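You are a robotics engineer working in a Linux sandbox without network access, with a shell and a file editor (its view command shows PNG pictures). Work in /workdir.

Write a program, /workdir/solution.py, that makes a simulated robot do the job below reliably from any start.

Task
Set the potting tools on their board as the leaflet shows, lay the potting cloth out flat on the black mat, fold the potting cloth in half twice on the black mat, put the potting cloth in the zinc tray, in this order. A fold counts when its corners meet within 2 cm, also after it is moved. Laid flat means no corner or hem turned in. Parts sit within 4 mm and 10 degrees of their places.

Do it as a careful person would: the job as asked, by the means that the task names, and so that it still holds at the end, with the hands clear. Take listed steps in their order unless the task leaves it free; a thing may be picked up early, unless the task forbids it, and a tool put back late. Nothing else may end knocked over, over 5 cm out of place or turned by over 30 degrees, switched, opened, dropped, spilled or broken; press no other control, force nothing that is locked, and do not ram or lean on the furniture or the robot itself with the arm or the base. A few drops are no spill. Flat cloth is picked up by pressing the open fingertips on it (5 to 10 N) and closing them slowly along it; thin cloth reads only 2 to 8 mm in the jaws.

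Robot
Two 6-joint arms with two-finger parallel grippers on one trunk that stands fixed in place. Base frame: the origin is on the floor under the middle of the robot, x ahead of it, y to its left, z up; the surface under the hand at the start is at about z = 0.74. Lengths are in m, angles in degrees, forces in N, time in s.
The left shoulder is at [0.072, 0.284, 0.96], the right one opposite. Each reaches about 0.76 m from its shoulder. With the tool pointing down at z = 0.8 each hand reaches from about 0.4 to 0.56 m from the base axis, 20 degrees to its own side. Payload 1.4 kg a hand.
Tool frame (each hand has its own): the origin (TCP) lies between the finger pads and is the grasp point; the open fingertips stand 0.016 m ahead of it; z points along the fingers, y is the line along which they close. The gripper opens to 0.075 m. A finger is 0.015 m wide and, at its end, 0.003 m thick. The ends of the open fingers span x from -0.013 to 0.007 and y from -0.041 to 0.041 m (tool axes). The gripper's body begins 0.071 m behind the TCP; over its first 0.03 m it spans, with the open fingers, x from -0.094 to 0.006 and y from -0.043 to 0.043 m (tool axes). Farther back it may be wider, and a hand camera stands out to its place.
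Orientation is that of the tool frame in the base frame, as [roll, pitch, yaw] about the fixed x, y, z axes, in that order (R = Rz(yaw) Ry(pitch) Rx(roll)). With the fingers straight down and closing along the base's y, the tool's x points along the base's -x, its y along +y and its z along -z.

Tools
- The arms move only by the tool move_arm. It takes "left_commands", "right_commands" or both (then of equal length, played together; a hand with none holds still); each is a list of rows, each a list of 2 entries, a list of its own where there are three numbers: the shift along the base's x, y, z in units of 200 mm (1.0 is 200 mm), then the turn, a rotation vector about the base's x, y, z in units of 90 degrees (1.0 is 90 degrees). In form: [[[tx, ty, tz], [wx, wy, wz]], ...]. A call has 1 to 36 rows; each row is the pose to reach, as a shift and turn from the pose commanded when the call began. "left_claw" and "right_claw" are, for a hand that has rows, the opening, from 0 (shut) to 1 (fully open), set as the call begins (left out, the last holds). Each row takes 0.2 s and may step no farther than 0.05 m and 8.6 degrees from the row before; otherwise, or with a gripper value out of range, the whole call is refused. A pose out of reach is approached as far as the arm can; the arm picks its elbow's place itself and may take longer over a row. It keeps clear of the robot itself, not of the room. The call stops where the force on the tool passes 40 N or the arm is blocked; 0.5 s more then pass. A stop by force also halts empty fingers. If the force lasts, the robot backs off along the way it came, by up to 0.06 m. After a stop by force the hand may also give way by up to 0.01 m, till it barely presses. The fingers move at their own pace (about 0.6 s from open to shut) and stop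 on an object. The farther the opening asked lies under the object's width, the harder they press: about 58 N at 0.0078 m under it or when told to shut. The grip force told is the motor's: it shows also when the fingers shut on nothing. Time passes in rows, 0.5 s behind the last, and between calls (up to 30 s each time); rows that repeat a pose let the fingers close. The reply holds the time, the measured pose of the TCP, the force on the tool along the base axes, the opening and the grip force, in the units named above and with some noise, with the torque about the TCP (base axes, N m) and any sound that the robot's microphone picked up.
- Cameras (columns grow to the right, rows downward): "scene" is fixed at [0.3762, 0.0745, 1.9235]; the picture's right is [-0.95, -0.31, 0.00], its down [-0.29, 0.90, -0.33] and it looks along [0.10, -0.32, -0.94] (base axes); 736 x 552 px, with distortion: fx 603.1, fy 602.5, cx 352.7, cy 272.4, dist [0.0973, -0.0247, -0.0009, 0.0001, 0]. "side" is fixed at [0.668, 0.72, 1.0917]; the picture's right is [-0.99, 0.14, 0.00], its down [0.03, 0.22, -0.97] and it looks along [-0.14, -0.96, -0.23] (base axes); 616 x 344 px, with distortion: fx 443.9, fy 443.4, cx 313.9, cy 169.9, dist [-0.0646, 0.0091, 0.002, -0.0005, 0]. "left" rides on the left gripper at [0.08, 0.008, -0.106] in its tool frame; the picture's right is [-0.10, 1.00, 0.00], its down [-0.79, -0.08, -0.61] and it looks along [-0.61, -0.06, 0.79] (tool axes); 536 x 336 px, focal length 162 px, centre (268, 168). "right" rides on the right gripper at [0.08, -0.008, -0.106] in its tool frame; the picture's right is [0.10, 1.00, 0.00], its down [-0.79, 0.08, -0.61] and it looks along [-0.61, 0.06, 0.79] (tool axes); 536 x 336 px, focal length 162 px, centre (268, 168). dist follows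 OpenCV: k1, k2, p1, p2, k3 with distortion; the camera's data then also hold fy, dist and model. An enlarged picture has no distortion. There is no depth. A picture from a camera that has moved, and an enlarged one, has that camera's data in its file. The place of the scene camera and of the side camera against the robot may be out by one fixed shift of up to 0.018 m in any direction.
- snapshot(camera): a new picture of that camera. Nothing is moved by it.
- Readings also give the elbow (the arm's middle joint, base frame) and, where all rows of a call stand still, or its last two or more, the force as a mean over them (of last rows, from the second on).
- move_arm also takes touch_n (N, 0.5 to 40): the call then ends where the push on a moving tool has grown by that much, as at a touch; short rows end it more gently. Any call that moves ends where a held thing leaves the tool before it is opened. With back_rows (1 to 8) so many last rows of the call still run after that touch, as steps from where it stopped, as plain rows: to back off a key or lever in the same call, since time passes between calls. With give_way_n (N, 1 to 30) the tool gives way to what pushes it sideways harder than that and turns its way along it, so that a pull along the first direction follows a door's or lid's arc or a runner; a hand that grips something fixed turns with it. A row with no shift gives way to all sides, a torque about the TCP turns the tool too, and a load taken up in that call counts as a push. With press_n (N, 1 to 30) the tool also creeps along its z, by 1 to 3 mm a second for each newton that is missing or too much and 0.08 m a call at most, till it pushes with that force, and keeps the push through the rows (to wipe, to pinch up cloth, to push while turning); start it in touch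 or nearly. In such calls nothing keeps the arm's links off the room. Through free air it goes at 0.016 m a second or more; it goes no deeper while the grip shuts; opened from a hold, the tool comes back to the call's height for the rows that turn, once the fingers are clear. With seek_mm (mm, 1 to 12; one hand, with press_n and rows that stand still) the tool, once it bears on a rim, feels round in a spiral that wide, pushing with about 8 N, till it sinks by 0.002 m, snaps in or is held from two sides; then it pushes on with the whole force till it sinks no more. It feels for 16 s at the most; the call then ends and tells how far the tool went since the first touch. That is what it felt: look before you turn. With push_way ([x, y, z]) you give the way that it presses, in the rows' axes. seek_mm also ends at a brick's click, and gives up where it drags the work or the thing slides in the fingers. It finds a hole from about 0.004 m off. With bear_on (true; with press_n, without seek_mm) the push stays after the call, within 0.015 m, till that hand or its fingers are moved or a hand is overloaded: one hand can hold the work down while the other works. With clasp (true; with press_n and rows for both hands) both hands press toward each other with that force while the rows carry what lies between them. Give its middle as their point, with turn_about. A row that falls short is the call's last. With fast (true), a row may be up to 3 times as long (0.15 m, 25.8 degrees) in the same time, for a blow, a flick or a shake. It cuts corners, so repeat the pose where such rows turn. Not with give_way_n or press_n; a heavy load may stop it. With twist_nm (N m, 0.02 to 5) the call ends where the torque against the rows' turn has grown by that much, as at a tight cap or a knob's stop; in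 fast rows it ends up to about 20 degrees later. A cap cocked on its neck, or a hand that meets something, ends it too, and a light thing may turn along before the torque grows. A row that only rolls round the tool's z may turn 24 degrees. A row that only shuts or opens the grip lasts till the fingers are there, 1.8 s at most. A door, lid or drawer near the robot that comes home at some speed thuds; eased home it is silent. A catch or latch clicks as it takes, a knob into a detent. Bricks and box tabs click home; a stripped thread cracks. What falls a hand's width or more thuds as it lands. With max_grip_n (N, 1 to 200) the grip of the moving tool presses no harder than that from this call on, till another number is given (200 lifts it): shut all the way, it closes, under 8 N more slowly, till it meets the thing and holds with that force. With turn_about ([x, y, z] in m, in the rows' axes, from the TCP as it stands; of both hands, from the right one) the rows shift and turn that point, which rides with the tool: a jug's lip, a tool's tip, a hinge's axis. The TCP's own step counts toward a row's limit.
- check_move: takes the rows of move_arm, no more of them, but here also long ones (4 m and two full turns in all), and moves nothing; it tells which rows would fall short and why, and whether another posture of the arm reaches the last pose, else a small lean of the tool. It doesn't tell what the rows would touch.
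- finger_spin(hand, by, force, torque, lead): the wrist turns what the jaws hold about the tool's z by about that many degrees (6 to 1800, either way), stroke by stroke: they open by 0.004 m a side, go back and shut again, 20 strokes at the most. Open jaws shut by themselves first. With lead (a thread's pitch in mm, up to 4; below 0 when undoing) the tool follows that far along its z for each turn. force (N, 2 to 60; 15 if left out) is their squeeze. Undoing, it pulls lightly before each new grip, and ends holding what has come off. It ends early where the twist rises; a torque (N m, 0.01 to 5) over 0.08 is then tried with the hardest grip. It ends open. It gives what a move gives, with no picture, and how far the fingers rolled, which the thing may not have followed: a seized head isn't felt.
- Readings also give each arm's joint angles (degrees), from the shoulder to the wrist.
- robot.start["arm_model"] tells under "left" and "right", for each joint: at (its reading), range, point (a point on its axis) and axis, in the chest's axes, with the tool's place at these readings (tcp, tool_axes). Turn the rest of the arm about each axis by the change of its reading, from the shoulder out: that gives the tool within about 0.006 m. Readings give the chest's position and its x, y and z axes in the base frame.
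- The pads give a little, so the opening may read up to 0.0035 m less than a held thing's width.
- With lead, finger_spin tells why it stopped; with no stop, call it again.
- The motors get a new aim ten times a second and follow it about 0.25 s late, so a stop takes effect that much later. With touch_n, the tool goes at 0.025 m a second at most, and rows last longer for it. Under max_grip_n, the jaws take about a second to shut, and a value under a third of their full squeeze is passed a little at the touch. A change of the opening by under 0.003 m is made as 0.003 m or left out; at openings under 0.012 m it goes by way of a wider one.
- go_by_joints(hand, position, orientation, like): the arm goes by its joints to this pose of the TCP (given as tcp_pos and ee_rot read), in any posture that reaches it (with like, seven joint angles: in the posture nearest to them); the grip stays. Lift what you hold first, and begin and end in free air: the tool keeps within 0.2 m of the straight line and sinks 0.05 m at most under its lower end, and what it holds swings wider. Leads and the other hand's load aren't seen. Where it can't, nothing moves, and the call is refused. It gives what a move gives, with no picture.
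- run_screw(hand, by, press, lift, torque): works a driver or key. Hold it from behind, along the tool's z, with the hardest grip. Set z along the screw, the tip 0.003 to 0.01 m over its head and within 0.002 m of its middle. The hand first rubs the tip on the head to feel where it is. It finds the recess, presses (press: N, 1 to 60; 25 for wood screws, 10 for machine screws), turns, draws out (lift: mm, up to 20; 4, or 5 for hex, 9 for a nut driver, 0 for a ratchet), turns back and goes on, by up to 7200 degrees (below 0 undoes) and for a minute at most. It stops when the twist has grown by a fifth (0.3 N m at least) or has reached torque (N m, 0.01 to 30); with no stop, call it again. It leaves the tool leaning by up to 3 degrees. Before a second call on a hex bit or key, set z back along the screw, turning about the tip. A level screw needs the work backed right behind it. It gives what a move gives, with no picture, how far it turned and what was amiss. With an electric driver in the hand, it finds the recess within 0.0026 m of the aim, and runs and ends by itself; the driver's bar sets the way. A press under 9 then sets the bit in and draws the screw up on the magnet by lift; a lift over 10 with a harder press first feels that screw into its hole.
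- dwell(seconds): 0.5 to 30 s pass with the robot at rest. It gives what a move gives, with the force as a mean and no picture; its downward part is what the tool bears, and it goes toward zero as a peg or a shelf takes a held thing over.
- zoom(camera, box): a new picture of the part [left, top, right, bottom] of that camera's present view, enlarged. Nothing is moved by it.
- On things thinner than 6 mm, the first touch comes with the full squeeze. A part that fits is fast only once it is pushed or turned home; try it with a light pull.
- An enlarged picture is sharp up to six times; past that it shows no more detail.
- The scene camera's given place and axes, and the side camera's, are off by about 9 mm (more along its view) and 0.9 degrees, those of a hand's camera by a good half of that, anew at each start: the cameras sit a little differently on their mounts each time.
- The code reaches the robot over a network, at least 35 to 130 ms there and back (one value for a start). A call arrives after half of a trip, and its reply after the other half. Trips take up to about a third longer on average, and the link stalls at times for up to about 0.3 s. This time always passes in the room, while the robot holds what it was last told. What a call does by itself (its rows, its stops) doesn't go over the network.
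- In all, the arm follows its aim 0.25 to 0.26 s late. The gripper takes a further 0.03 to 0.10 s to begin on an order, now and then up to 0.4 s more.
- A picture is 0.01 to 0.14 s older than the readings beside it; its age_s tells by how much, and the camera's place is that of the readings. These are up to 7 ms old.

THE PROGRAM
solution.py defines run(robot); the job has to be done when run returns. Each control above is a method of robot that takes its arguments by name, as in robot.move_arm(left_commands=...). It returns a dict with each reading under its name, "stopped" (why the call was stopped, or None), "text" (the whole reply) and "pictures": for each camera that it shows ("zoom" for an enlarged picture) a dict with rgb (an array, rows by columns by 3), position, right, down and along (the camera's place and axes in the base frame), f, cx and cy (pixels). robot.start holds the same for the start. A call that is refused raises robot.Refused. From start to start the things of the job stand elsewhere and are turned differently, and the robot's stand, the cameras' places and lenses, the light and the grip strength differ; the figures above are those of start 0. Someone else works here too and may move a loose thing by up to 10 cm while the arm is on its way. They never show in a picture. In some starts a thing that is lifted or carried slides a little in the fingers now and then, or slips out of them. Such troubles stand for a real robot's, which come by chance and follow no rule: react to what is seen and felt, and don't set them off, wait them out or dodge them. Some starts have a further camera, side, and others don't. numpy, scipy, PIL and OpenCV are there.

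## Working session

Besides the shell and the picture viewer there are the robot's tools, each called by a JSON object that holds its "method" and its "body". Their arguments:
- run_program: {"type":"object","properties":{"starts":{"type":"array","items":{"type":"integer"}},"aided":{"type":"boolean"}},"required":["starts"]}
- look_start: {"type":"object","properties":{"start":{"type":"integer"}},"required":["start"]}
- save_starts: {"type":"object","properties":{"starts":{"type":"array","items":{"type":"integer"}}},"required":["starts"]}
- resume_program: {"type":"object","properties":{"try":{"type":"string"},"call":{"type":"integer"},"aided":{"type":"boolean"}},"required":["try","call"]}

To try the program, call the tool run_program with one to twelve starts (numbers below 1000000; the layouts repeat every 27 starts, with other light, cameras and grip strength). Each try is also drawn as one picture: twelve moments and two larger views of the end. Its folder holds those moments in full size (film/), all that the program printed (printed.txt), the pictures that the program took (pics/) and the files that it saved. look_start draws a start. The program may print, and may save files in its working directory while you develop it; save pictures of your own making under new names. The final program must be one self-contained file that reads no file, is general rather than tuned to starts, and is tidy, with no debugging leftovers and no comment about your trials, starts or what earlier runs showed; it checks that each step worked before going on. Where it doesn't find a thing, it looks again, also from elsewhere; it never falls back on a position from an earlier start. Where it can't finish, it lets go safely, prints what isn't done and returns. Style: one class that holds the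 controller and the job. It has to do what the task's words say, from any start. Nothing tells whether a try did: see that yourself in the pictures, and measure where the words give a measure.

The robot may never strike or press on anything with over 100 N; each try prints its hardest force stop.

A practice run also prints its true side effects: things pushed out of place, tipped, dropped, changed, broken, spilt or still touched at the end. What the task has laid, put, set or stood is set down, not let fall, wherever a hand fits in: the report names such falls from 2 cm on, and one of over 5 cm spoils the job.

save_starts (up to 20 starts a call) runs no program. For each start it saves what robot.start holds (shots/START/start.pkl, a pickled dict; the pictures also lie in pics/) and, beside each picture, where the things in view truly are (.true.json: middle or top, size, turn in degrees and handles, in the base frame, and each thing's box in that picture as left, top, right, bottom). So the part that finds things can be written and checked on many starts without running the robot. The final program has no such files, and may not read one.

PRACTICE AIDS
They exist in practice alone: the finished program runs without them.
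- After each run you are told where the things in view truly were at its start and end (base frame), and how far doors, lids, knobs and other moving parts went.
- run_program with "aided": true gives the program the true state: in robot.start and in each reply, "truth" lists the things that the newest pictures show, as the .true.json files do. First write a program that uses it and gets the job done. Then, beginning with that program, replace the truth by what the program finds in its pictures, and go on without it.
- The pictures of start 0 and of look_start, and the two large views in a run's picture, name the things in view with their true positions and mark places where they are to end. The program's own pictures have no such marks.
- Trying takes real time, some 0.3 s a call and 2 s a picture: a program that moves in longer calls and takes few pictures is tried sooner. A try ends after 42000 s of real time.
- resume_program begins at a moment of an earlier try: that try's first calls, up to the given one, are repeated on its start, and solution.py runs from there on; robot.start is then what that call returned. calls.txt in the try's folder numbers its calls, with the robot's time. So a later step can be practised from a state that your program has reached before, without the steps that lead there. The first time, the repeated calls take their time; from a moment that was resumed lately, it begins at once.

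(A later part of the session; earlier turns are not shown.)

```bash
cd /workdir && sed -n 1,270p src/p_cloth.py
```

```text
    # ------------------------------------------------------------ handling the cloth

    def look_at_cloth(self, name="scene", near=None, half=0.36):
        """The cloth as a camera shows it round the mat or round a place, or None."""
        grid = lift_to(plan_points(self.mat[:2, 3] if near is None else near, half), MAT_Z + 0.002)
        cam = self.zoom_on(name, grid[::len(grid) - 1, ::len(grid) - 1].reshape(-1, 3))
        hidden = cam.covered.astype(np.uint8)
        paint_hull(hidden, cam, apply(self.board, box_corners([0, 0, -0.01], [*BOARD_HALF + 0.003, 0.011])))
        for part in [s for parts in self.item_solids().values() for s in parts]:
            paint_hull(hidden, cam, apply(part.T, box_corners([0, 0, 0], part.half + part.radius * np.array([1, 1, 0]))))
        pixels = project(cam, grid)
        tones, unknown = sample(cam.tones, pixels), (sample(hidden, pixels) > 0) | ~in_view(cam, pixels)
        unknown[[0, -1]] = unknown[:, [0, -1]] = True
        x, y, _ = np.moveaxis(apply(inverse(self.table_frame()), grid), 2, 0)
        unknown |= (x < -MAT_HALF[0] - 0.012) | ((x > LEAFLET_FOOT[0]) & (y > LEAFLET_FOOT[1]))
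        on_mat = (np.abs(apply(inverse(self.mat), grid)[..., :2]) < MAT_HALF).all(2)
        bare = on_mat & ~unknown & (tones[..., 0] - tones[..., 1] < 0.13)
        if bare.sum() > 2000:
            tones[..., :2] -= np.median(tones[bare], 0)[:2] - 0.02
        view = cloth_view(grid[0, 0, :2], tones, unknown, near)
        if view: view.rgb = sample(cam.rgb, pixels); view.tones = tones; view.unk = unknown  # DEV
        return view

    def pinch_options(self, hand, point, along, gap, play=0.2, moves=(), height=MAT_Z, tilt=(0, 0, 0)):
        """Tool poses that set both fingertips on the mat, closing about along a heading, and can go on by these moves; and their costs."""
        options = [(off, hand_axes(along + off + side, lean)) for off in np.unique([-play, 0, play])
                   for side in (-math.pi / 2, math.pi / 2) for lean in np.radians(np.arange(-28, 41, 4))]
        T = tip_poses(turn(tilt) @ np.array([R for _, R in options]), lift_to(point, height))
        slack, room = self.pose_quality(hand, T, gap, skip=("table", OTHER[hand]))
        for move in [pose(p=0.05 * UP), *moves]:
            slack = np.minimum(slack, self.angles_for(hand, move @ T)[1])
        return T, (3 * np.abs([off for off, _ in options]) + 4 * (1 + T[:, 2, 2]) + 4 * np.maximum(0.25 - slack, 0)
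                   + 60 * np.maximum(0.025 - room, 0) + 50 * ((slack < 0.03) | (room < 0.006)))

    def pinch_pair(self, points, along, gap, play=0.0):
        """Poses for both hands to pinch at their points side by side, and their cost."""
        (A, a), (B, b) = (self.pinch_options(h, points[h], along[h], gap, play) for h in HANDS)
        i, k = np.unravel_index(np.argsort(a[:, None] + b, axis=None)[:1300], (len(a), len(b)))
        cost = a[i] + b[k]
        if cost[0] < 50:
            cost += 2 * crowding(self.arms_apart({"left": A[i], "right": B[k]}, gap))
        return {"left": A[i[cost.argmin()]], "right": B[k[cost.argmin()]]}, float(cost.min())

    def work_jaws(self, hands, gap, rows=1, **options):
        """Sets the opening while the arms keep their aim."""
        call = {}
        for h in hands:
            call[h + "_commands"], call[h + "_claw"] = [[[0, 0, 0], [0, 0, 0]]] * rows, min(1.0, gap / FULL_GAP)
        self.reading = self.robot.move_arm(**call, **options)
        for h in hands:
            self.aim_lost[h] = bool(self.aim_lost[h] or self.reading["stopped"] or "press_n" in options)

    def push(self, hands, force):
        """Options of a move that keep the fingertips pressed straight down."""
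        return {"press_n": force, "push_way": unit(sum(unit(give(h, self.motor_angles(h))[1]) for h in hands)).tolist()}

    def touch_down(self, poses, gap, force, within=0.01):
        """Sets the open fingertips on the cloth, this near their places along the closing line, and presses; tells whether they got there."""
        aims = dict(poses)
        for _ in range(3):
            if self.follow({h: [shifted(T, z * UP) for z in (0.027, 0.02, 0.014)] for h, T in aims.items()}, 0.025):
                return False
            if max(self.settle(h, shifted(T, 0.014 * UP), 0.0015, 2) for h, T in aims.items()) > 0.015:
                return False
            self.follow({h: [shifted(T, 0.001 * UP)] for h, T in aims.items()}, 0.006, free=False, still=1)
            misses = {h: (self.tip(h) - apply(poses[h], FINGERTIP)) * [1, 1, 0] for h in aims}
            aims = {h: shifted(T, -0.7 * misses[h]) for h, T in aims.items() if abs(misses[h] @ T[:3, 1]) > within}
            if not aims:
                break
            log('   again', {h: np.round(misses[h] * 1e3, 1) for h in aims})  # DEV
        self.press(poses, gap, force)
        return True

    def press(self, poses, gap, force):
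        """Presses down the fingertips that stand at these poses."""
        self.trail = [{h: self.tip(h) for h in poses}]  # DEV
        angles = {h: self.angles_for(h, shifted(self.where(h), np.clip(T[2, 3] - 0.001 - self.where(h)[2, 3], -0.004, 0) * UP))[0] for h, T in poses.items()}
        self.play({h: [q + force * give(h, q)[0]] for h, q in angles.items()})
        self.work_jaws(poses, gap, 2, **self.push(poses, force))
        self.trail.append({h: self.tip(h) for h in poses})  # DEV

    def gather(self, hands):
        """Shuts the pressing fingers slowly along the cloth."""
        for grip in (6, 25):
            self.work_jaws(hands, 0, max_grip_n=grip, **self.push(hands, PINCH_FORCE))

    def pinch(self, poses, gap, lift=0.025, within=0.01):
        """Pinches the cloth up with one or both hands; tells whether they hold it."""
        if not self.touch_down(poses, gap, PINCH_FORCE, within):
            return False
        self.gather(poses)
        self.trail.append({h: self.tip(h) for h in poses})  # DEV
        if lift:
            self.follow({h: [shifted(self.where(h), lift * UP)] for h in poses}, 0.015)
        for h, T in poses.items(): log('   pinch', h, 'lean', round(np.degrees(np.arccos(-T[2, 2]))), self.gap(h), np.round((np.array([t[h] for t in self.trail]) - apply(T, FINGERTIP)) * 1e3).astype(int).tolist())  # DEV
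        return all(map(self.holds_cloth, poses))

    def stroke(self, hand, T, by, gap, swing=0.0):
        """Presses the fingertips on the cloth and draws it along the mat, turning it as well; they go on by what they still lack."""
        if self.travel(hand, shifted(T, 0.05 * UP), gap, still=0) or not self.touch_down({hand: T}, gap, 3):
            return
        axes, start, by = self.where(hand)[:3, :3], self.tip(hand), lift_to(by, 0.0)
        self.aim[hand], done, wanted = self.motor_angles(hand), np.zeros(4), np.r_[by - min(0.006, norm(by)) * unit(by), swing]
        for _ in range(3):
            count = math.ceil(max(norm((wanted - done)[:3]) / 0.01 + 0.4, abs(wanted[3] - done[3]) / 0.07))
            steps = np.linspace(done, wanted, count + 1)[1:]
            path = tip_poses(np.array([turn(angle * UP) @ axes for angle in steps[:, 3]]), start + steps[:, :3])
            stopped, rest = self.play({hand: list(self.angles_for(hand, path)[0])}, **self.push([hand], 3)), start + by - self.tip(hand)
            self.trail.append({hand: self.tip(hand)})  # DEV
            if stopped or rest @ unit(by) < 0.007:
                break
            done, wanted = wanted, wanted + np.r_[0.9 * rest[:2], 0, 0]
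        self.follow({hand: [shifted(self.where(hand), 0.05 * UP)]}, 0.02, still=0)
        log('   stroke', hand, np.round(by * 1e3), round(np.degrees(swing)), np.round((np.array([t[hand] for t in self.trail[1:]]) - apply(T, FINGERTIP)) * 1e3).astype(int).tolist())  # DEV

    def holds_cloth(self, hand):
        return 0.001 < self.gap(hand) < 0.03

    def cloth_shift(self, hand, view, point):
        """How far the cloth round a point lies from where a view showed it, as a hand's camera sees it; None if it is not that cloth."""
        near = self.look_at_cloth(hand, point, 0.06)
        if near is None:
            return None
        known = (near.unknown == 0).astype(np.float32)
        wider = plan_sample(view, view.red, plan_points(point, 0.082))
        scores = np.nan_to_num(cv2.matchTemplate(wider, near.red, cv2.TM_CCOEFF_NORMED, mask=known), posinf=0, neginf=0)
        scores = cv2.resize(scores, None, fx=4, fy=4, interpolation=cv2.INTER_CUBIC)
        shift = 0.022 - ((np.array(cv2.minMaxLoc(scores)[3]) + 0.5) / 4 - 0.5) * PLAN_STEP
        log('   shift', hand, np.round(shift * 1e3, 1), '%.2f' % scores.max(), 'known %.2f' % known.mean()); dev_near(self, near, view, point)  # DEV
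        return shift if scores.max() > 0.6 and np.abs(shift).max() < 0.021 else None

    def let_go(self, hands, gap=0.04):
        self.work_jaws(hands, gap)
        self.follow({h: [shifted(self.where(h), 0.07 * UP)] for h in hands}, 0.025, still=0)

    def stretch(self, longest):
        """Draws the hands apart until the cloth between them is taut; gives the length that it has between them."""
        poses = {h: self.where(h) for h in HANDS}
        span = self.tip("left") - self.tip("right")
        wanted = reached = norm(span)
        while wanted < longest and wanted - reached < 0.02 and all(map(self.holds_cloth, HANDS)):
            wanted += 0.03
            self.follow({h: [shifted(poses[h], SIDE[h] * unit(span) * (wanted - norm(span)) / 2)] for h in HANDS}, 0.02, free=False)
            reached = norm(self.tip("left") - self.tip("right"))
        log('   stretch %.3f -> %.3f %.3f' % (norm(span), wanted, reached), self.gap('left'), self.gap('right'))  # DEV
        return reached - 0.6 * (wanted - reached)

    # ------------------------------------------------------------ laying the cloth down

    def ground_costs(self):
        """Maps of the places round the mat: how unfit each is for the cloth, and the room that a hand and a hem have there."""
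        grid = box_grid(self.mat[:2, 3], (0.6, 0.6), 0.01, MAT_Z + 0.008)
        parts = self.furniture()
        tall = [s for group in self.item_solids().values() for s in group if s.half[2] > 0.015]

        def away(solids, z=0.0):
            return np.min([distance_to(s, grid + z * UP) for s in solids] + [np.ones(len(grid))], 0)

        def within(distance, margin):
            return np.clip(1 - distance / margin, 0, 1)

        off_mat, tray = distance_to(solid(self.mat, (*MAT_HALF, 0.1)), grid), [solid(self.tray, (*TRAY_HALF, TRAY_RIM))]
        platform = away([solid(pose(p=PLATFORM[0]), PLATFORM[1] + [0, 0, 0.1])])
        front = apply(inverse(self.table_frame()), grid)[:, 0] + MAT_HALF[0] + 0.012
        cost = (np.clip(off_mat / 0.015 + 0.5, 0, 1) + 8 * np.maximum(off_mat, 0) + 6 * within(away(tray), 0.015)
                + 15 * within(away(parts["board"]), 0.02) + 15 * within(away(tall), 0.06) + 6 * within(platform, 0.02)
                + 6 * within(away(parts["leaflet"], 0.03), 0.02) + 4 * within(front, 0.01))
        room = np.min([away(tray + parts["board"]), away(tall) - 0.03, platform - 0.02, front + 0.01], 0)
        free = np.min([away(tray + parts["board"]), away(tall) - 0.03, away(parts["leaflet"], 0.03), front + 0.045], 0)
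        return NS(origin=grid[0, :2], cost=cost.reshape(121, 121), room=room.reshape(121, 121), free=free.reshape(121, 121))

    def lay_options(self, hands, span, outline, drag, central=False):
        """Places to lay the cloth, best first. The hands end a span apart; outline(s) is the cloth's half width s behind them."""
        ground, (behind, widths) = self.ground_costs(), np.array(outline).T
        s = np.linspace(behind[0], behind[-1], 13)
        shape = np.array([(-b, w * k) for b, w in zip(s, np.interp(s, behind, widths)) for k in np.linspace(-1, 1, 13)])
        trail = shape[-13:] - [drag, 0]
        middles = box_grid(self.mat[:2, 3], (0.15, 0.15), 0.01)[:, :2]
        options = []
        for way in heading(self.mat[:, 0]) + np.radians(np.arange(0, 360, 10)):
            m = direction(way)
            axes, fronts = np.array([m, across(m)]), middles + m * behind[-1] / 2
            aim = self.mat[:2, 3] + 0.015 * m if central else [self.mat[0, 3] - 0.02, 0.0]
            common = (map_value(ground, ground.cost, fronts[:, None] + shape @ axes).mean(1)
                      + 0.04 * map_value(ground, ground.cost, fronts[:, None] + trail @ axes).mean(1)
                      + 0.3 * np.abs(middles - aim).sum(1))
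            for side in (1, -1) if len(hands) == 2 else (0,):
                if side * m[0] < -0.2:
                    continue
                cost, ends = common + abs(side) * (1 - side * m[0]) * (0.5 - 0.4 * side * m[0]), {}
                for h in hands:
                    ends[h] = fronts + side * SIDE[h] * across(m) * span / 2
                    last, first = (np.linalg.norm(p - SHOULDER[h][:2], axis=1) for p in (ends[h], ends[h] - m * behind[-1]))
                    cost = cost + (4 * np.maximum(last - 0.63, 0) + 20 * np.maximum(last - 0.68, 0) + 6 * np.maximum(0.2 - last, 0)
                                   + 3 * np.maximum(first - 0.63, 0) + 20 * np.maximum(first - 0.72, 0) + 6 * np.maximum(0.19 - first, 0)
                                   + 12 * np.maximum(0.03 - map_value(ground, ground.room, ends[h]), 0))
                k = cost.argmin()
                options.append(NS(cost=float(cost[k]), way=m, side=side, ends={h: ends[h][k] for h in hands}))
        return sorted(options, key=lambda o: o.cost)

    def lay_down(self, options, length, grips):
        """Trails the hanging cloth of this length onto the mat at the first place that the arms can serve; gives that place."""
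        starts, platform = {h: self.where(h) for h in grips}, solid(pose(p=PLATFORM[0]), PLATFORM[1] + [0, 0, 1])
        for option, drag in [(o, d) for o in options[:4] for d in (0.07, 0.035, 0.0)] + [(o, 0.0) for o in options[4:12]]:
            steps = [(-length - drag - 0.015, length + 0.035, 0, 0), (-length - drag + 0.125, length - 0.04, 0, 0), *LANDING]
            routes, axes, aside = {}, {}, across(option.way)
            for h, grip in grips.items():
                upright = turn(UP * (heading(-option.way) - grip.inward)) @ grip.pose[:3, :3]
                routes[h] = [lift_to(option.ends[h] + s * option.way + pull * option.side * SIDE[h] * aside, MAT_Z + z) for s, z, pull, _ in steps]
                axes[h] = [turn(-tilt * lift_to(aside, 0.0)) @ upright for *_, tilt in steps]
            if any(distance_to(platform, route[0]) < 0.025 for route in routes.values()):
                continue
            plans, cost = self.plan_routes(starts, routes, axes)
            if cost < 50 and self.passable(plans):
                log('   lay', 'way %.0f' % np.degrees(heading(option.way)), 'cost %.2f %.1f' % (option.cost, cost), 'drag', drag, 'len %.2f' % length, list(option.ends.values()))  # DEV
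                self.follow(plans, 0.03, free=False)
                return option
            if cost < 50: log('   impassable')  # DEV
        return None

    # ------------------------------------------------------------ spreading the cloth

    def reach_for(self, hand, spots, fetching):
        """How hard it is for a hand to pinch each spot, and where: one that is too far off has to be stroked nearer first, at that cost."""
        count, ground = len(spots.hem), self.ground_costs()
        efforts = [self.pinch_options(hand, spots.points[k], heading(spots.along[k]), PINCH_GAP)[1].min() for k in np.arange(1, count + 1, 3) % count]
        efforts, handy = np.repeat(efforts, 3)[:count], ground.origin + 0.01 * np.argwhere((ground.room > 0.05) & (ground.cost < 2))
        handy = np.vstack([handy[np.linalg.norm(handy - SHOULDER[hand][:2], axis=1) < EASY_REACH], SHOULDER[hand][:2]])
        excess, nearest = cKDTree(handy).query(spots.points)
        away = np.min([np.linalg.norm(spots.points - SHOULDER[h][:2], axis=1) for h in HANDS], 0)
        fetched = (efforts >= 50) & (excess > 0.01) & (excess < 0.16) & (away < 0.67)
        return np.where(fetched, fetching + 40 * excess, efforts), np.where(fetched[:, None], handy[nearest], spots.points)

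    def choose_grips(self, view, trailing, rng, noise, fetching, both):
        """The two spots of the outline that are most worth holding, by their hands in the order to take them; or else one spot."""
        def grip(hand, k, T):
            return NS(spot=spots.points[k], point=places[hand][k], along=spots.along[k], hem=spots.hem[k], pose=T)

        spots, worth, places = edge_spots(view), {}, {}
        liking = ndimage.gaussian_filter1d(rng.normal(0, 5 * noise, len(spots.hem)), 7, mode="wrap")
        liking += np.clip(3 * (spots.points - view.middle) @ trailing, -0.25, 0.1)
        for hand in HANDS:
            efforts, places[hand] = self.reach_for(hand, spots, fetching)
            worth[hand] = spots.worth + liking - 0.15 * efforts
        span = places["left"][:, None] - places["right"]
        score = (worth["left"][:, None] + worth["right"] + hold_worth(spots)
                 + np.interp(span[..., 1] / (np.linalg.norm(span, axis=2) + 1e-9), [-0.5, -0.3, 1.0], [-50, -0.6, 0]))
        best, near = NS(score=-1.5, grips=None), np.linalg.norm(spots.points[:, None] - spots.points, axis=2) < 0.025
        for _ in range(25 * both):
            i, k = np.unravel_index(score.argmax(), score.shape)
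            if score[i, k] < best.score:
                break
            pair = {"left": i, "right": k}
            poses, cost = self.pinch_pair({h: places[h][pair[h]] for h in HANDS}, {h: heading(spots.along[pair[h]]) for h in HANDS}, PINCH_GAP, 0.2)
            approaches = {h: np.array([shifted(poses[h], max(SIDE[h] * z, 0) * UP) for z in (-0.14, -0.07, 0, 0.07, 0.14)]) for h in HANDS}
            cramped = crowding(self.arms_apart(approaches, PINCH_GAP))
            barred = {"right": cramped[:2].max(), "left": cramped[3:].max()}
            rating = score[i, k] - 0.3 * cramped[2] - 0.02 * min(barred.values()) - 0.005 * max(barred.values())
            if cost < 50 and rating > best.score:
                best = NS(score=rating, grips={h: grip(h, pair[h], poses[h])
                                               for h in sorted(HANDS, key=lambda h: -spots.hem[pair[h]] - 0.1 * barred[h])})
                best.text = 'score %.2f worth %.1f %.1f hold %.1f len %.3f dir %d cost %.1f fetch %s' % (score[i, k], spots.worth[i], spots.worth[k], hold_worth(spots)[i, k], norm(spots.points[i] - spots.points[k]), np.degrees(heading(span[i, k])), cost, [int(1e3 * norm(g.point - g.spot)) for g in best.grips.values()])  # DEV
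            score[np.ix_(near[i], near[k])] = -math.inf
        if best.grips:
            log('   pair', best.text)  # DEV
            return best.grips
        hand = max(HANDS, key=lambda h: worth[h].max())
        k = worth[hand].argmax()
        poses, costs = self.pinch_options(hand, places[hand][k], heading(spots.along[k]), PINCH_GAP)
```

```bash
cd /workdir && sed -n 271,530p src/p_cloth.py
```

```text
        return {hand: grip(hand, k, poses[costs.argmin()])} if costs.min() < 50 else None

    def grip_anew(self, hand, grip, camera, berth):
        """The grip at about the same place as a camera shows the cloth now, so much farther from the other arm if it is near; or None."""
        view = self.look_at_cloth(camera, grip.point, 0.13)
        if view is None:
            return None
        spots = edge_spots(view)
        off = np.linalg.norm(spots.points - grip.point, axis=1)
        k = np.argmax(spots.worth - (off / 0.03) ** 2 + spots.along @ grip.along)
        T, cost = self.pinch_options(hand, spots.points[k], heading(spots.along[k]), PINCH_GAP)
        apart = self.arms_apart({hand: T, OTHER[hand]: self.where(OTHER[hand])[None]}, PINCH_GAP)
        cost += 3 * (3 - (T[:, :3, :3] * grip.pose[:3, :3]).sum((1, 2))) + crowding(apart) + np.minimum(crowding(apart - berth), 20)
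        log('   moved', hand, camera, np.round((spots.points[k] - grip.point) * 1e3), 'hem %.1f worth %.1f cost %.1f' % (spots.hem[k], spots.worth[k], cost.min()))  # DEV
        if off[k] > 0.045 or spots.worth[k] < -1.5 or cost.min() >= 50:
            return None
        return NS(spot=grip.spot, point=spots.points[k], along=spots.along[k], hem=spots.hem[k], pose=T[cost.argmin()])

    def take_edge(self, hand, grip):
        """Looks at a spot of the edge once more and pinches it; gives the grip that holds, or None."""
        for attempt in range(3):
            seen = self.grip_anew(hand, grip, "scene", 0.015 * attempt)
            if seen is None and not self.travel(hand, shifted(grip.pose, 0.1 * UP), PINCH_GAP):
                seen = self.grip_anew(hand, grip, hand, 0.015 * attempt)
            if seen is None:
                break
            grip, gap = seen, PINCH_GAP + 0.005 * attempt
            T = shifted(grip.pose, lift_to(0.006 * attempt * across(grip.along), 0.0))
            if self.travel(hand, shifted(T, 0.07 * UP), gap, still=0):
                break
            dev_pinch(self, hand, T)  # DEV
            if self.pinch({hand: T}, gap) and (self.gap(hand) < 0.009 or attempt == 2):
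                return grip
            self.let_go([hand], PINCH_GAP)
        return None

    def lay_from_one_hand(self, hand, grip):
        """Draws the cloth over the mat with the one hand that holds it."""
        grip.inward = heading(self.mat[:2, 3] - self.tip(hand)[:2])
        self.carry({hand: [np.r_[(self.tip(hand)[:2] + self.mat[:2, 3]) / 2, max(self.tip(hand)[2], MAT_Z + 0.25)]]})
        return self.lay_down(self.lay_options([hand], 0.0, [(0.0, 0.03), (0.34, 0.14)], 0.07), 0.36, {hand: grip})

    def lay_from_both_hands(self, view, held, overturn):
        """Lifts the cloth, draws it taut and lays it down; if it can with the side that lay up still up, or else turned over as asked."""
        span, middle = held["left"].spot - held["right"].spot, (held["left"].spot + held["right"].spot) / 2
        body = (view.middle - middle) @ across(unit(span)) * (-1 if overturn else 1)
        width = norm(self.tip("left") - self.tip("right"))
        first = self.lay_options(HANDS, 0.3, [(-0.045, 0.17), (0.33, HALF_SIDE)], 0.07)[0]
        line = first.ends["left"] - first.ends["right"]
        over = (first.ends["left"] + first.ends["right"]) / 2 - 0.18 * first.way
        up = {h: np.r_[self.tip(h)[:2] + 0.3 * (view.middle - middle), MAT_Z + 0.16] for h in HANDS}
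        high = {h: np.r_[over + SIDE[h] * unit(line) * max(width, min(width + 0.04, 0.2)) / 2, MAT_Z + 0.41] for h in HANDS}
        swing = turn([0, 0, wrap(heading(line) - heading(span))])
        if not self.carry({h: [up[h], high[h]] for h in HANDS}, {h: [held[h].pose[:3, :3], swing @ held[h].pose[:3, :3]] for h in HANDS}):
            log('   NO LIFT')  # DEV
            return None
        width = self.stretch(0.47)
        if not all(map(self.holds_cloth, HANDS)):
            return None
        dev_hang(self)  # DEV
        length = float(np.interp(width, [0.2, 0.3, 0.37, 0.43], [0.39, 0.33, 0.315, 0.29]))
        outline = [(-0.02, width / 2 + 0.02), (length, min(width / 2 + 0.05, HALF_SIDE))]
        options = sorted(self.lay_options(HANDS, width, outline, 0.07, 0.32 < width < 0.38), key=lambda o: o.cost + 1.0 * (o.side * body < -0.04))
        log('   flip', round(body, 3), options[0].side)  # DEV
        for side in (options[0].side, -options[0].side):
            for h in HANDS:
                held[h].inward = heading(span) + side * math.pi / 2
            laid = self.lay_down([o for o in options if o.side == side], length, held)
            if laid:
                return laid
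        return None

    def put_down(self, gap=0.04):
        """Brings whatever cloth the hands still hold down to the mat, and lets go."""
        hands = [h for h in HANDS if self.gap(h) < 0.03 and not self.parked(h)]
        for _ in range(3):
            high = [h for h in hands if self.holds_cloth(h) and self.tip(h)[2] > MAT_Z + 0.03]
            if high:
                inward = self.mat[:2, 3] - np.mean([self.tip(h)[:2] for h in high], 0)
                log('   put down', high)  # DEV
                any(self.carry({h: [np.r_[self.tip(h)[:2] + s * inward, MAT_Z + 0.015]] for h in high}, free=False) for s in (0.7, 1.0, 0.3, 0.0))
        if hands:
            self.let_go(hands, gap)

    def fetch_edge(self, grips):
        """Strokes a spot that is to be held but lies too far off nearer; tells whether it did."""
        return any(norm(grip.point - grip.spot) > 0 and self.draw_cloth(grip.spot + 0.008 * across(grip.along), grip.point - grip.spot, gap=0.035)
                   for grip in grips.values())

    def spread_once(self, view, grips, overturn):
        """Takes the cloth by its edge, with both hands or one, and lays it down anew; gives the way that its free side trails."""
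        held = {}
        for hand in grips:
            grip = self.take_edge(hand, grips[hand])
            if grip is not None:
                held[hand] = grip
                if len(held) < len(grips):
                    self.carry({hand: [self.tip(hand) + lift_to(0.015 * unit(grips[OTHER[hand]].point - grip.point), 0.0)]}, still=0)
        laid = self.lay_from_both_hands(view, held, overturn) if len(held) == 2 else None
        holding = [h for h in held if self.holds_cloth(h)]
        if len(holding) == 1 and (self.tip(holding[0])[2] > MAT_Z + 0.08 or view.share < 0.5 or len(grips) == 1):
            self.work_jaws([OTHER[holding[0]]], PINCH_GAP)
            self.park([OTHER[holding[0]]])
            laid = self.lay_from_one_hand(holding[0], held[holding[0]])
        self.put_down()
        return -laid.way if laid else np.zeros(2)

    # ------------------------------------------------------------ smoothing the cloth

    def cloth_in_sight(self):
        """The cloth, wherever it lies on the table, as the scene camera shows it or else a hand's; or None."""
        self.park()
        self.track_furniture(self.picture("scene"))
        looks = [("scene", middle) for middle in (None, *apply(self.table_frame(), [[0, 0.4, 0], [0, -0.4, 0]])[:, :2])]
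        for camera, middle in itertools.chain(looks, ((hand, None) for hand in self.lookouts())):
            view = self.look_at_cloth(camera, middle)
            if view is not None and view.share > 0.08:
                return view
        return None

    def crease_trouble(self):
        """For shifts and turns of the outspread cloth from the mat's pose: how hard it is for both hands to pinch a crease there or close by."""
        ticks, costs = (np.linspace(-0.06, 0.06, 7),) * 2 + (np.linspace(-0.2, 0.2, 5),), []
        for *by, swing in itertools.product(*ticks):
            ways = [u for u in map(direction, heading(self.mat[:, 0]) + swing + np.arange(4) * math.pi / 2) if u[1] > 0.3]
            costs.append(min(self.pinch_pair({h: self.mat[:2, 3] + by + SIDE[h] * (HALF_SIDE - HEM_INSET) * u for h in HANDS},
                                             dict.fromkeys(HANDS, heading(across(u))), FOLD_GAP)[1] for u in ways))
        trouble = ndimage.uniform_filter(np.clip(np.reshape(costs, (7, 7, 5)) - 1.2, 0, 3), (3, 3, 1), mode="nearest")
        return interpolate.RegularGridInterpolator(ticks, trouble, bounds_error=False, fill_value=3.0)

    def best_square(self, corners):
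        """The corners of the nearest good place on the mat for the outspread cloth."""
        ground, middle = self.ground_costs(), corners.mean(0)
        yaw = heading(sum(direction(heading(c - middle) - k * math.pi / 2) for k, c in enumerate(corners)))
        middles, options = box_grid(self.mat[:2, 3], (0.08, 0.08), 0.008)[:, :2], []
        for swing in np.radians(np.arange(-44, 45, 4)):
            askew = (yaw + swing - heading(self.mat[:, 0])) % (math.pi / 2) - math.pi / 4
            overhang = np.abs((middles - self.mat[:2, 3]) @ self.mat[:2, :2]).max(1) + HALF_SIDE * (1 + abs(askew)) - MAT_HALF[0]
            cost = (8 * self.footprint_costs(ground, middles, direction(yaw + swing + math.pi / 4), (HALF_SIDE + 0.01,) * 2)
                    + 3 * self.crease_trouble(lift_to(middles - self.mat[:2, 3], askew)) + 50 * np.maximum(overhang, 0)
                    + np.linalg.norm(middles - middle, axis=1) + 0.2 * abs(swing) + 4 * np.maximum(middles[:, 0] - 0.5, 0))
            options.append((cost.min(), middles[cost.argmin()], yaw + swing))
        _, middle, yaw = min(options, key=lambda o: o[0])
        return np.array([middle + CLOTH_SIDE / math.sqrt(2) * direction(yaw + k * math.pi / 2) for k in range(4)])

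    def draw_cloth(self, point, by, swing=0.0, gap=STROKE_GAP, height=MAT_Z):
        """Strokes the cloth from a point by a shift and a turn, with the hand that is best for it; tells whether one could."""
        options, moves = [], [flat_pose(*point + s * by, 0.0, s * swing) @ pose(p=-lift_to(point, 0.0)) for s in (0.5, 1.0)]
        for hand, off in itertools.product(HANDS, (0.0, 0.4, -0.4, 0.8, -0.8, 1.2, -1.2)):
            T, cost = self.pinch_options(hand, point, heading(point - SHOULDER[hand][:2]) + math.pi / 2 + off, gap, 0.0, moves, height)
            _, room = self.pose_quality(hand, np.array(moves) @ T[cost.argmin()], gap, ("table", OTHER[hand]))
            options.append((cost.min() + 0.1 * abs(off) + norm(point - SHOULDER[hand][:2]) + 50 * (room.min() < 0.006), hand, T[cost.argmin()]))
        cost, hand, T = min(options, key=lambda o: o[0])
        if cost < 50:
            self.stroke(hand, T, by, gap, swing)
        return cost < 50

    def unroll(self, state, side, hemmed):
        """Draws the cloth away from a side that is pleated, or rolled under if its hem does not show; tells whether a hand could."""
        a, b, shorts = state.corners[side - 2], state.corners[side - 1], np.maximum(state.short[[side - 3, side - 1]], 0.006)
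        ground, out, run = self.ground_costs(), across(unit(a - b)), min((0.015 if hemmed else 0.045) + 1.1 * shorts.max(), 0.135)
        edge, hem = a + (b - a) * (0.2 + 0.6 * shorts[1] / shorts.sum()), np.linspace(a, b, 20)
        ways = sorted((direction(heading(out) + off) for off in (0.0, 0.25, -0.25)),
                      key=lambda way: self.footprint_costs(ground, (a + b) / 2 - HALF_SIDE * out + run * way, out, (HALF_SIDE,) * 2) - 3 * way @ out)
        strokes = [(edge - inset * out, part * run * way) for part in (1.0, 0.75) for inset in (0.035, 0.06, 0.09, 0.12) for way in ways
                   if map_value(ground, ground.free, hem + (part * run - 0.01) * way).min() > 0]
        return any(map_value(ground, ground.room, point + by) > 0.035 and self.draw_cloth(point, by, gap=WIDE_GAP) for point, by in strokes)

    def draw_corner(self, state, goal, worn):
        """Strokes the corner outward that most needs it, and has been least worn by strokes; gives the wear after that."""
        out = np.array([unit(c - goal.mean(0)) for c in goal])
        hidden = np.maximum(state.missing, np.maximum(state.notches, np.roll(state.notches, 1)))
        short = np.maximum(state.short, 0)
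        need = (np.roll(hidden, 2) + 0.5 * hidden + 0.4 * np.maximum(state.slack, 0) + 0.3 * (short + np.roll(short, 1))
                + 0.5 * ((goal - state.corners) * out).sum(1))
        for k in np.argsort(-(need + 0.01) * 0.45 ** worn[state.ranks]):
            by = goal[k] - state.corners[k] + out[k] * min(0.008 + 1.5 * hidden[k - 2], 0.05)
            outward = float(np.clip(by @ out[k], 0.016, 0.08))
            by = outward * out[k] + np.clip(by @ across(out[k]), -outward, outward) * across(out[k])
            point = state.corners[k] - out[k] * (0.036 + state.missing[k])
            if (state.missing[k] < 0.008 or k == state.missing.argmin()) and self.draw_cloth(point, by):
                return 0.7 * worn + (np.arange(4) == state.ranks[k])
        return worn

    def iron_corner(self, state, k):
        """Sweeps a fingertip outward under a corner that is turned in on top, and presses that flat; tells whether a hand could."""
        out = unit(state.corners[k] - state.middle)
        point, back = state.corners[k] - out * (0.007 + WIDE_GAP / 2), pose(p=lift_to(-out * max(0.065, 2 * state.missing[k] + 0.005), 0.0))
        options = {h: self.pinch_options(h, point, heading(out), WIDE_GAP, 0.5, [back]) for h in HANDS}
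        hand = min(HANDS, key=lambda h: options[h][1].min())
        T = options[hand][0][options[hand][1].argmin()]
        T = shifted(T, (lift_to(out, 0.0) - T[:3, 1] * np.sign(T[:2, 1] @ out)) * WIDE_GAP / 2)
        log('   iron', hand, k, '%.1f' % options[hand][1].min())  # DEV
        if options[hand][1].min() >= 50 or self.travel(hand, shifted(back @ T, 0.05 * UP), WIDE_GAP):
            return False
        for goal, step in ((shifted(back @ T, 0.006 * UP), 0.02), (shifted(T, 0.005 * UP), 0.012)):
            self.follow({hand: [shifted(goal, 0.0015 * UP)]}, step)
            self.settle(hand, goal, 0.002, 2)
        self.follow({hand: [shifted(T, 0.001 * UP)]}, 0.006, free=False)
        self.press({hand: T}, WIDE_GAP, PINCH_FORCE)
        self.let_go([hand], WIDE_GAP)
        return True

    def smooth(self, trailing, strokes):
        """Strokes the cloth outward until it lies square on the mat, or gets no better; gives the last view of it and its state."""
        worn, ironed, unironed, whole, least, pulls = np.zeros(4), np.zeros(4), np.zeros(4), np.zeros(4, bool), [], 0
        for count in range(strokes + 1):
            view = self.cloth_in_sight()
            state = view and squareness(view, heading(self.mat[:, 0]), whole, unironed)
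            if not state or not state.outspread or count == strokes:
                break
            whole[state.ranks] = state.missing < FLAT_FLAW
            goal, rolled = self.best_square(state.corners), rolled_side(view, state, trailing)
            astray = np.linalg.norm(goal - state.corners, axis=1).max()
            dev_smooth(self, view, state, astray)  # DEV
            least.append(min(least[-1:] + [max(state.flaw, 0.3 * astray)]))
            if state.flaw < FLAT_FLAW + 0.0002 * count and astray < 0.018 + 0.003 * count and self.first_grips(view):
                break
            if rolled and pulls < 4 and self.unroll(state, *rolled):
                pulls, trailing = pulls + 1, unit(state.corners[rolled[0]] - state.corners[rolled[0] - 1])
            elif state.short.max() > 0.05 or (count > 4 and least[-1] > 0.85 * least[-6] and state.flaw > 1.4 * FLAT_FLAW):
                break
            else:
                turned_in = state.missing * (np.roll(worn[state.ranks], 2) + ironed[state.ranks] + (count > 5) > 0.4) * (state.short.max() < 0.025)
                k = turned_in.argmax()
                if turned_in[k] > 2 * FLAT_FLAW and ironed[state.ranks[k]] > 1:
                    break
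                if turned_in[k] > FLAT_FLAW and ironed[state.ranks[k]] < 2 and self.iron_corner(state, k):
                    ironed[state.ranks[k]] += 1
                    unironed[state.ranks[k]] = max(unironed[state.ranks[k]], turned_in[k])
                else:
                    worn = self.draw_corner(state, goal, worn)
        return view, state

    def lay_flat(self):
        """Lays the cloth out until it lies flat on the mat; gives the view of it, or None.

        A corner that stays turned in can only be ironed out from above, so the cloth is then turned over."""
        rng, trailing, self.heap = np.random.default_rng(int(self.reading["clock"])), np.zeros(2), []
        stalled, widest, turns, overturn = 0, 0.0, 0, False
        for _ in self.spreads:
            view, state = self.smooth(trailing, 0 if overturn else 20)
            if view is None:
                continue
            overhang = distance_to(solid(self.mat, (*MAT_HALF, 0.1)), lift_to(state.corners, MAT_Z)).max()
            if state.outspread and state.flaw < FLAT_FLAW * min(1.4 + 0.3 * turns, 2.3) and overhang < 0.04 and self.first_grips(view):
                return view
            overturn = not overturn and view.share > 0.93 and state.missing.max() > max(1.4 * FLAT_FLAW, state.short.max())
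            changed = stalled == 5 or not widest - 0.25 < view.share < min(widest + 0.04, 0.9)
            stalled, widest = (0, view.share) if changed else (stalled + 1, widest)
            for fetching in (3, 8, 50):
                grips = self.choose_grips(view, trailing, rng, 0.03 + 0.07 * stalled, fetching, stalled < 5 or view.share > 0.68)
                dev_round(self, view, grips); overturn and log('   OVERTURN')  # DEV
                if grips and not self.fetch_edge(grips):
                    trailing, turns = self.spread_once(view, grips, overturn), turns + overturn
                    break
                view = self.cloth_in_sight() or view
        return None
```

```bash
cd /workdir && cat cl.sh && cat exp/plib.py && cat exp/p1.py && cat exp/devhead.py
```

```text
#!/bin/bash
# short cloth log
tac $1/dev.txt | sed '/^=====/q' | tac | grep -v "board share\|corner dist\|^  File\|^    \|^real\|stay \|haul\|tray moved\|moved.*scene\|  flip\|  pair\|stretch\|pinch.* 0.002\|^ITEMS\|^=====\|^$" | sed 's/\[\[.*//; s/\[array.*//' | cut -c1-${2:-175}
import traceback
VIEWS=[]
def tcloth(j): return j.robot.truth.get('potting cloth') if hasattr(j.robot,'truth') else None
def keepv(j,v,tag,**more):
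    k='%03d_%s'%(len(VIEWS),tag);VIEWS.append(k)
    pickle.dump(dict(origin=v.origin,tones=v.tones.astype(np.float16),unk=np.packbits(v.unk),rgb=cv2.imencode('.png',v.rgb)[1],truth=tcloth(j),mat=j.mat,tmat=getattr(j.robot,'truth',{}).get('black mat'),scene=j.scene_pose,**more),open('v_%s.pkl'%k,'wb'));return k
def tshort(j):
    t=tcloth(j)
    if not t: return ''
    C=np.array(t['own_corners']);return 'open %.2f tshort %s z %s'%(t['lies_open'],np.round(376-np.linalg.norm(C-np.roll(C,1,0),axis=1)*1e3).astype(int).tolist(),np.round(C[:,2]*1e3-742).astype(int).tolist())
def dev_smooth(j,v,s,astray):
    log('SMOOTH',keepv(j,v,'smooth'),'share %.3f flaw %.0f astray %.0f'%(v.share,s.flaw*1e3,astray*1e3),*[np.round(x*1e3).astype(int).tolist() for x in (s.missing,s.notches,s.short,s.slack[:2])],tshort(j),'t %.0f'%j.reading['clock'])
def dev_round(j,v,g):
    log('ROUND',keepv(j,v,'round',marks=[x.point for x in (g or {}).values()]),'share %.2f'%v.share,g and {h:'%.1f'%x.hem for h,x in g.items()},tshort(j),'t %.0f n %d'%(j.reading['clock'],j.robot.n))
def dev_near(j,near,view,point): keepv(j,near,'near',point=point)
def dev_hang(j): pass
def dev_laid(j):
    j.robot.snapshot(camera='left');log('   laid',pairs(j))
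def pairs(j):
    t=tcloth(j)
    if not t: return ''
    C=np.array(t['own_corners']);return {'%d%d'%(a,b):np.round((C[b]-C[a])*1e3).astype(int).tolist() for a,b in itertools.combinations(range(4),2) if norm(C[a]-C[b])<.12}
def dev_place(j,p): j.flat_truth=true_corners(j).copy();log('   fold: grip %d mid %s way %d %s'%(np.degrees(heading(p.grip.u)),p.middle,np.degrees(heading(p.way)),np.round(p.parts,1)),'tilt',[round(np.degrees(np.arcsin(abs(p.plans[h][-1][2,1])))) for h in HANDS])
def dev_ridge(j,view,place,shifts):
    ref=keepv(j,view,'ref');C0=np.array(j.flat_truth);g=place.grip
    for h in HANDS:
        p=g.middle+SIDE[h]*g.reach*g.u;v=j.look_at_cloth(h,p,.2)
        if v: keepv(j,v,'lift',hand=h,T=j.where(h),ref=ref,point=p,way=place.way,shift=shifts[h],u=g.u)
    log('   hems moved',np.round((true_corners(j)-C0)[:,:2]@place.way*1e3))
def folded_view(j,tag,near=None):
    j.park();j.track_furniture(j.picture('scene'));v=j.look_at_cloth('scene',near);w=j.look_at_cloth('scene',v.middle,.24 if v.share>.35 else .16)
    log('FOLD',keepv(j,w,tag),'share %.3f'%w.share,pairs(j),'top',(tcloth(j) or {}).get('top_z'),'t %.0f n %d'%(j.reading['clock'],j.robot.n));return w
def offset(j): return j.mat[:2,3]-np.array(j.robot.truth['black mat']['top'][:2]) if 'black mat' in j.robot.truth else np.zeros(2)
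def tpose(j,n):
    t=j.robot.truth.get(n);return t and (np.round(np.array(t['centre'][:2])*1e3).tolist(),t['yaw'])
def guarded(f,*a):
    try: return f(*a)
    except Exception: log('CRASH',traceback.format_exc()[-900:])
def dev_strip(j,v,s,flaw,here,best): log('STRIP',keepv(j,v,'strip'),'share %.3f flaw %.0f'%(v.share,flaw*1e3),*[np.round(x*1e3).astype(int).tolist() for x in (s.sides,s.ragged,s.skew)],'facing %d here %.1f/%.1f best %.1f/%.1f swing %d by %s'%(np.degrees(heading(s.facing)),here.cost,here.grip,best.cost,best.grip,np.degrees(wrap(best.yaw-here.yaw)),best.middle-s.middle),pairs(j))
def dev_tray(j,v,m): log('TRAYED',keepv(j,v,'tray'),'share %.3f margin %.0f'%(v.share,m*1e3),pairs(j),'t %.0f n %d'%(j.reading['clock'],j.robot.n))
def dev_packet(j,v,P,swing): log('PACKET',keepv(j,v,'packet'),'share %.3f'%v.share,np.round(P.sides*1e3).astype(int).tolist(),'swing %d'%np.degrees(swing),pairs(j))
def tray_name(j): return 'zinc tray' if 'zinc tray' in j.robot.truth else 'kit tray'
def dev_stage(j,name,arg=None):
    j.stage=(name,arg)
    if name=='items':
        log('ITEMS',[dev_seat(j,it)[5:] for it in KIT],'intr %.3f %.3f'%(j.intrusion(j.board,BOARD_HALF),j.intrusion(j.tray,TRAY_HALF)),j.strayed('board'),j.strayed('tray'))
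    if name in('fold1','fold2'):
        v=folded_view(j,name);sidepic(j,name,np.r_[v.middle,MAT_Z],.13)
    checkpoint(j,name);times(j)
def dev_done(j):
    j.picture('scene');log('END',[dev_seat(j,it)[5:] for it in KIT],j.strayed('board'),j.strayed('tray'),pairs(j));times(j)
def dev_pinch(j,h,T):
    if tcloth(j): log('   corner dist',np.round(np.linalg.norm(true_corners(j)[:,:2]+offset(j)-apply(T,FINGERTIP)[:2],axis=1)*1e3).astype(int).tolist())
def dev_fetched(j,g):
    v=j.look_at_cloth()
    if v: log('   fetched',keepv(j,v,'round',marks=[x.point for x in g.values()]))
def restore_from(robot,f):
    d=pickle.load(open(f,'rb'));j=PottingJob.__new__(PottingJob);vars(j).update(d);j.robot=Counted(robot);j.reading=robot.start;j.aim_lost=dict.fromkeys(HANDS,True);j.parking=getattr(j,'parking',dict.fromkeys(HANDS,PARKED));j.first_seen={};j.heap=[];j.spreads=iter(range(45));return j
def landing_pics(j,label):
    ims=[]
    for h in HANDS:
        c=j.zoom_on(h,j.tip(h)+np.array([[x,y,z] for x in(-.05,.05) for y in(-.05,.05) for z in(-.03,.01)]));ims.append(cv2.resize(c.rgb,(round(220*c.rgb.shape[1]/c.rgb.shape[0]),220),interpolation=cv2.INTER_AREA))
    m=(j.tip('left')+j.tip('right'))/2
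    for name in('scene','side'):
        if name in j.gains:
            c=camera_of(j.robot.snapshot(camera=name)['pictures'][name]) if name=='side' else j.scene
            r=j.picture(name,box_round(c,np.vstack([box_corners(j.tip(h),.04) for h in HANDS]),0)).rgb;s=min(220/r.shape[0],330/r.shape[1]);r=cv2.resize(r,None,fx=s,fy=s,interpolation=cv2.INTER_AREA)
            ims.append(np.pad(r,((0,220-r.shape[0]),(0,0),(0,0))))
    im=np.hstack(ims)[:,:1300];frame(np.pad(im,((0,0),(0,1300-im.shape[1]),(0,0))),label)
def landing_log(j,label,way):
    j.robot.snapshot(camera='left');C=true_corners(j);o=[]
    for h in HANDS:
        p=j.tip(h);d=C+np.r_[offset(j),0]-p;k=np.linalg.norm(d,axis=1).argmin();o.append('tip x %.0f z %.0f corner ahead %.0f z %.0f'%(p[:2]@way*1e3,(p[2]-MAT_Z)*1e3,d[k,:2]@way*1e3,C[k,2]*1e3-742))
    log('   ',label,' | '.join(o))
def dev_place(j,p):
    if not tcloth(j): return log('   fold: grip %d mid %s way %d %s'%(np.degrees(heading(p.grip.u)),p.middle,np.degrees(heading(p.way)),np.round(p.parts,1)))
    C=j.flat_truth=true_corners(j).copy();trail=[i for i in range(4) if (C[i,:2]-C[:,:2].mean(0))@p.way<0];lead=[i for i in range(4) if i not in trail]
    if p.grip.inner:
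        tops=getattr(j,'tops',None)
        if tops: j.order=sorted(trail,key=lambda i:i not in tops)+sorted(lead,key=lambda i:i in tops)
        else: j.order=sorted(trail,key=lambda i:-C[i,2]);j.order+=sorted(lead,key=lambda i:(i-j.order[0])%2)
        j.axes2=np.array([p.way,SIDE[list(p.grip.inner)[0]]*p.grip.u])
    else: j.tops=trail;j.order=None
    log('   fold: grip %d mid %s way %d %s'%(np.degrees(heading(p.grip.u)),p.middle,np.degrees(heading(p.way)),np.round(p.parts,1)),'tilt',*[[int(np.degrees(math.atan2(-T[:2,2]@p.way,-T[2,2]))) for T in p.plans[h][-7::3]] for h in HANDS],'open',p.grip.inner and list(p.grip.inner),pairs(j))
def pairs(j):
    t=tcloth(j)
    if not t: return ''
    C=np.array(t['own_corners']);D=np.linalg.norm(C[:,None]-C,axis=2)
    if D.max()<.12 and getattr(j,'order',None):
        R=(C[j.order,:2]-C[j.order[2],:2])@j.axes2.T
        return 'LAYERS s %s out %s z %s MAX %.0f ADJ %.0f'%(*[np.round(x*1e3).astype(int).tolist() for x in (R[:,0],R[:,1],C[j.order,2]-.742)],D.max()*1e3,max(D[i,i-1] for i in range(4))*1e3)
    return {'%d%d'%(a,b):np.round((C[b]-C[a])*1e3).astype(int).tolist() for a,b in itertools.combinations(range(4),2) if D[a,b]<.12}
def dev_ridge(j,view,place,shifts):
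    if tcloth(j): j.robot.snapshot(camera='left');log('   hems moved',np.round((true_corners(j)-j.flat_truth)[j.order or slice(4),:2]@place.way*1e3),[j.gap(h) for h in HANDS])
def dev_rises(j,c,r):
    C=true_corners(j) if tcloth(j) else None
    log('   rises',np.round(r*1e3),C is not None and [round(C[np.linalg.norm(C[:,:2]+offset(j)-p,axis=1).argmin(),2]*1e3-742) for p in c],np.round(c[:,0],2))
def dev_scoop(j,h):
    c=j.zoom_on(h,j.tip(h)+np.array([[x,y,z] for x in(-.05,.05) for y in(-.05,.05) for z in(-.01,.02)]));Image.fromarray(c.rgb).save('scoop_%d.png'%j.robot.n);log('    ',pairs(j))
_stage=dev_stage
def dev_stage(j,name,arg=None):
    _stage(j,name,arg)
    if name=='items': j.robot._cap[0]=j.reading['clock']+1500
    if name=='fold1' and not getattr(j,'once',0): j.once=1;j.robot._cap[0]=max(j.robot._cap[0],j.reading['clock']+700)
def run(robot):
    j=PottingJob(Counted(robot));j.keep=0;j.robot._cap[0]=1500
    log('UNDONE',guarded(j.perform));guarded(dev_done,j)


import pickle, time, glob, os
from PIL import Image
np.set_printoptions(precision=3, suppress=True, linewidth=200)
LOG = open('dev.txt', 'w')
def log(*a):
    print(*a, file=LOG); LOG.flush()
def slim(cam):
    return {k: v for k, v in vars(cam).items() if k not in ('image', 'tones', 'maps')}
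def things(r):
    return {t['name']: t for t in r['truth']}
class Counted:
    def __init__(s, robot):
        s._cap = [3200]; s._r = robot; s.start = robot.start; s.Refused = robot.Refused; s.n = 0; s.real = {}; s.truth = {t['name']: t for t in robot.start.get('truth', [])}
    def __getattr__(s, k):
        f = getattr(s._r, k)
        def g(**a):
            s.n += 1
            t0 = time.time(); r = f(**a); key = k + ('P' if 'press_n' in a else ''); s.real[key] = s.real.get(key, 0) + time.time() - t0
            if r.get('clock',0)>getattr(s,'_cap',[1e9])[0]: s._cap[0]+=60;raise TimeoutError
            if r.get('truth'): s.truth.update({t['name']: t for t in r['truth']})
            if r.get('stopped'): log('   [stop]', s.n, r['stopped'][:70])
            if 'short' in r.get('text',''): i=r['text'].index('short');log('   [short]',s.n,r['text'][max(0,i-80):i+120].replace('\n',' '))
            return r
        return g
def ck_key(r): return 'ck_%.1f_%.3f_%.3f' % (r['clock'], r['left_tcp_pos'][0], r['right_tcp_pos'][1])
def checkpoint(j, name=''):
    j.reading = j.robot.dwell(seconds=0.5)
    d = {k: v for k, v in vars(j).items() if k not in ('robot', 'reading', 'sightings')}
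    d['_n'] = j.robot.n; d['_pos'] = (j.reading['clock'], j.reading['left_tcp_pos'], j.reading['right_tcp_pos'])
    pickle.dump(d, open('ck_%d.pkl' % j.robot.n, 'wb')); log('CHECKPOINT', name, 'call', j.robot.n, 'clock', j.reading['clock'])
def restore(robot):
    r = robot.start; best = None
    for f in sorted(glob.glob('/workdir/runs/*/ck_*.pkl'))[::-1][:400]:
        d = pickle.load(open(f, 'rb')); c, l, rr = d['_pos']
        e = abs(c - r['clock']) * .01 + norm(np.subtract(l, r['left_tcp_pos'])) + norm(np.subtract(rr, r['right_tcp_pos']))
        if best is None or e < best[0]: best = (e, d, f)
        if e < 3e-4: break
    log('restored', best[2], best[0])
    j = PottingJob.__new__(PottingJob); vars(j).update(best[1]); j.robot = Counted(robot); j.robot.n = j._n; j.reading = r
    j.aim_lost=dict.fromkeys(HANDS,True);vars(j).setdefault('rolls',{});vars(j).setdefault('handled',set())
    if j.band['left'].ndim==1: j.band={h:np.tile(FRICTION_BAND,(2,1)) for h in HANDS}
    return j
def ortho_view(cam, T, half, res):
    xs = np.arange(-half, half, res) + res / 2
    X, Y = np.meshgrid(xs, xs[::-1]); return sample(cam.rgb, project(cam, apply(T, np.stack([X, Y, 0 * X], -1))))
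def box_round(cam, P, margin=8):
    u = project(cam, P); lo = u.min(0) - margin; hi = u.max(0) + margin; h, w = cam.rgb.shape[:2]
    return [max(0, lo[0]), max(0, lo[1]), min(w, hi[0]), min(h, hi[1])]
FRAMES = []
def frame(im, label=''):
    im = np.ascontiguousarray(im); cv2.putText(im, str(label), (4, 16), 0, .55, (255, 255, 0), 1)
    Image.fromarray(im).save('f_%03d.png' % len(FRAMES)); FRAMES.append(label)
```

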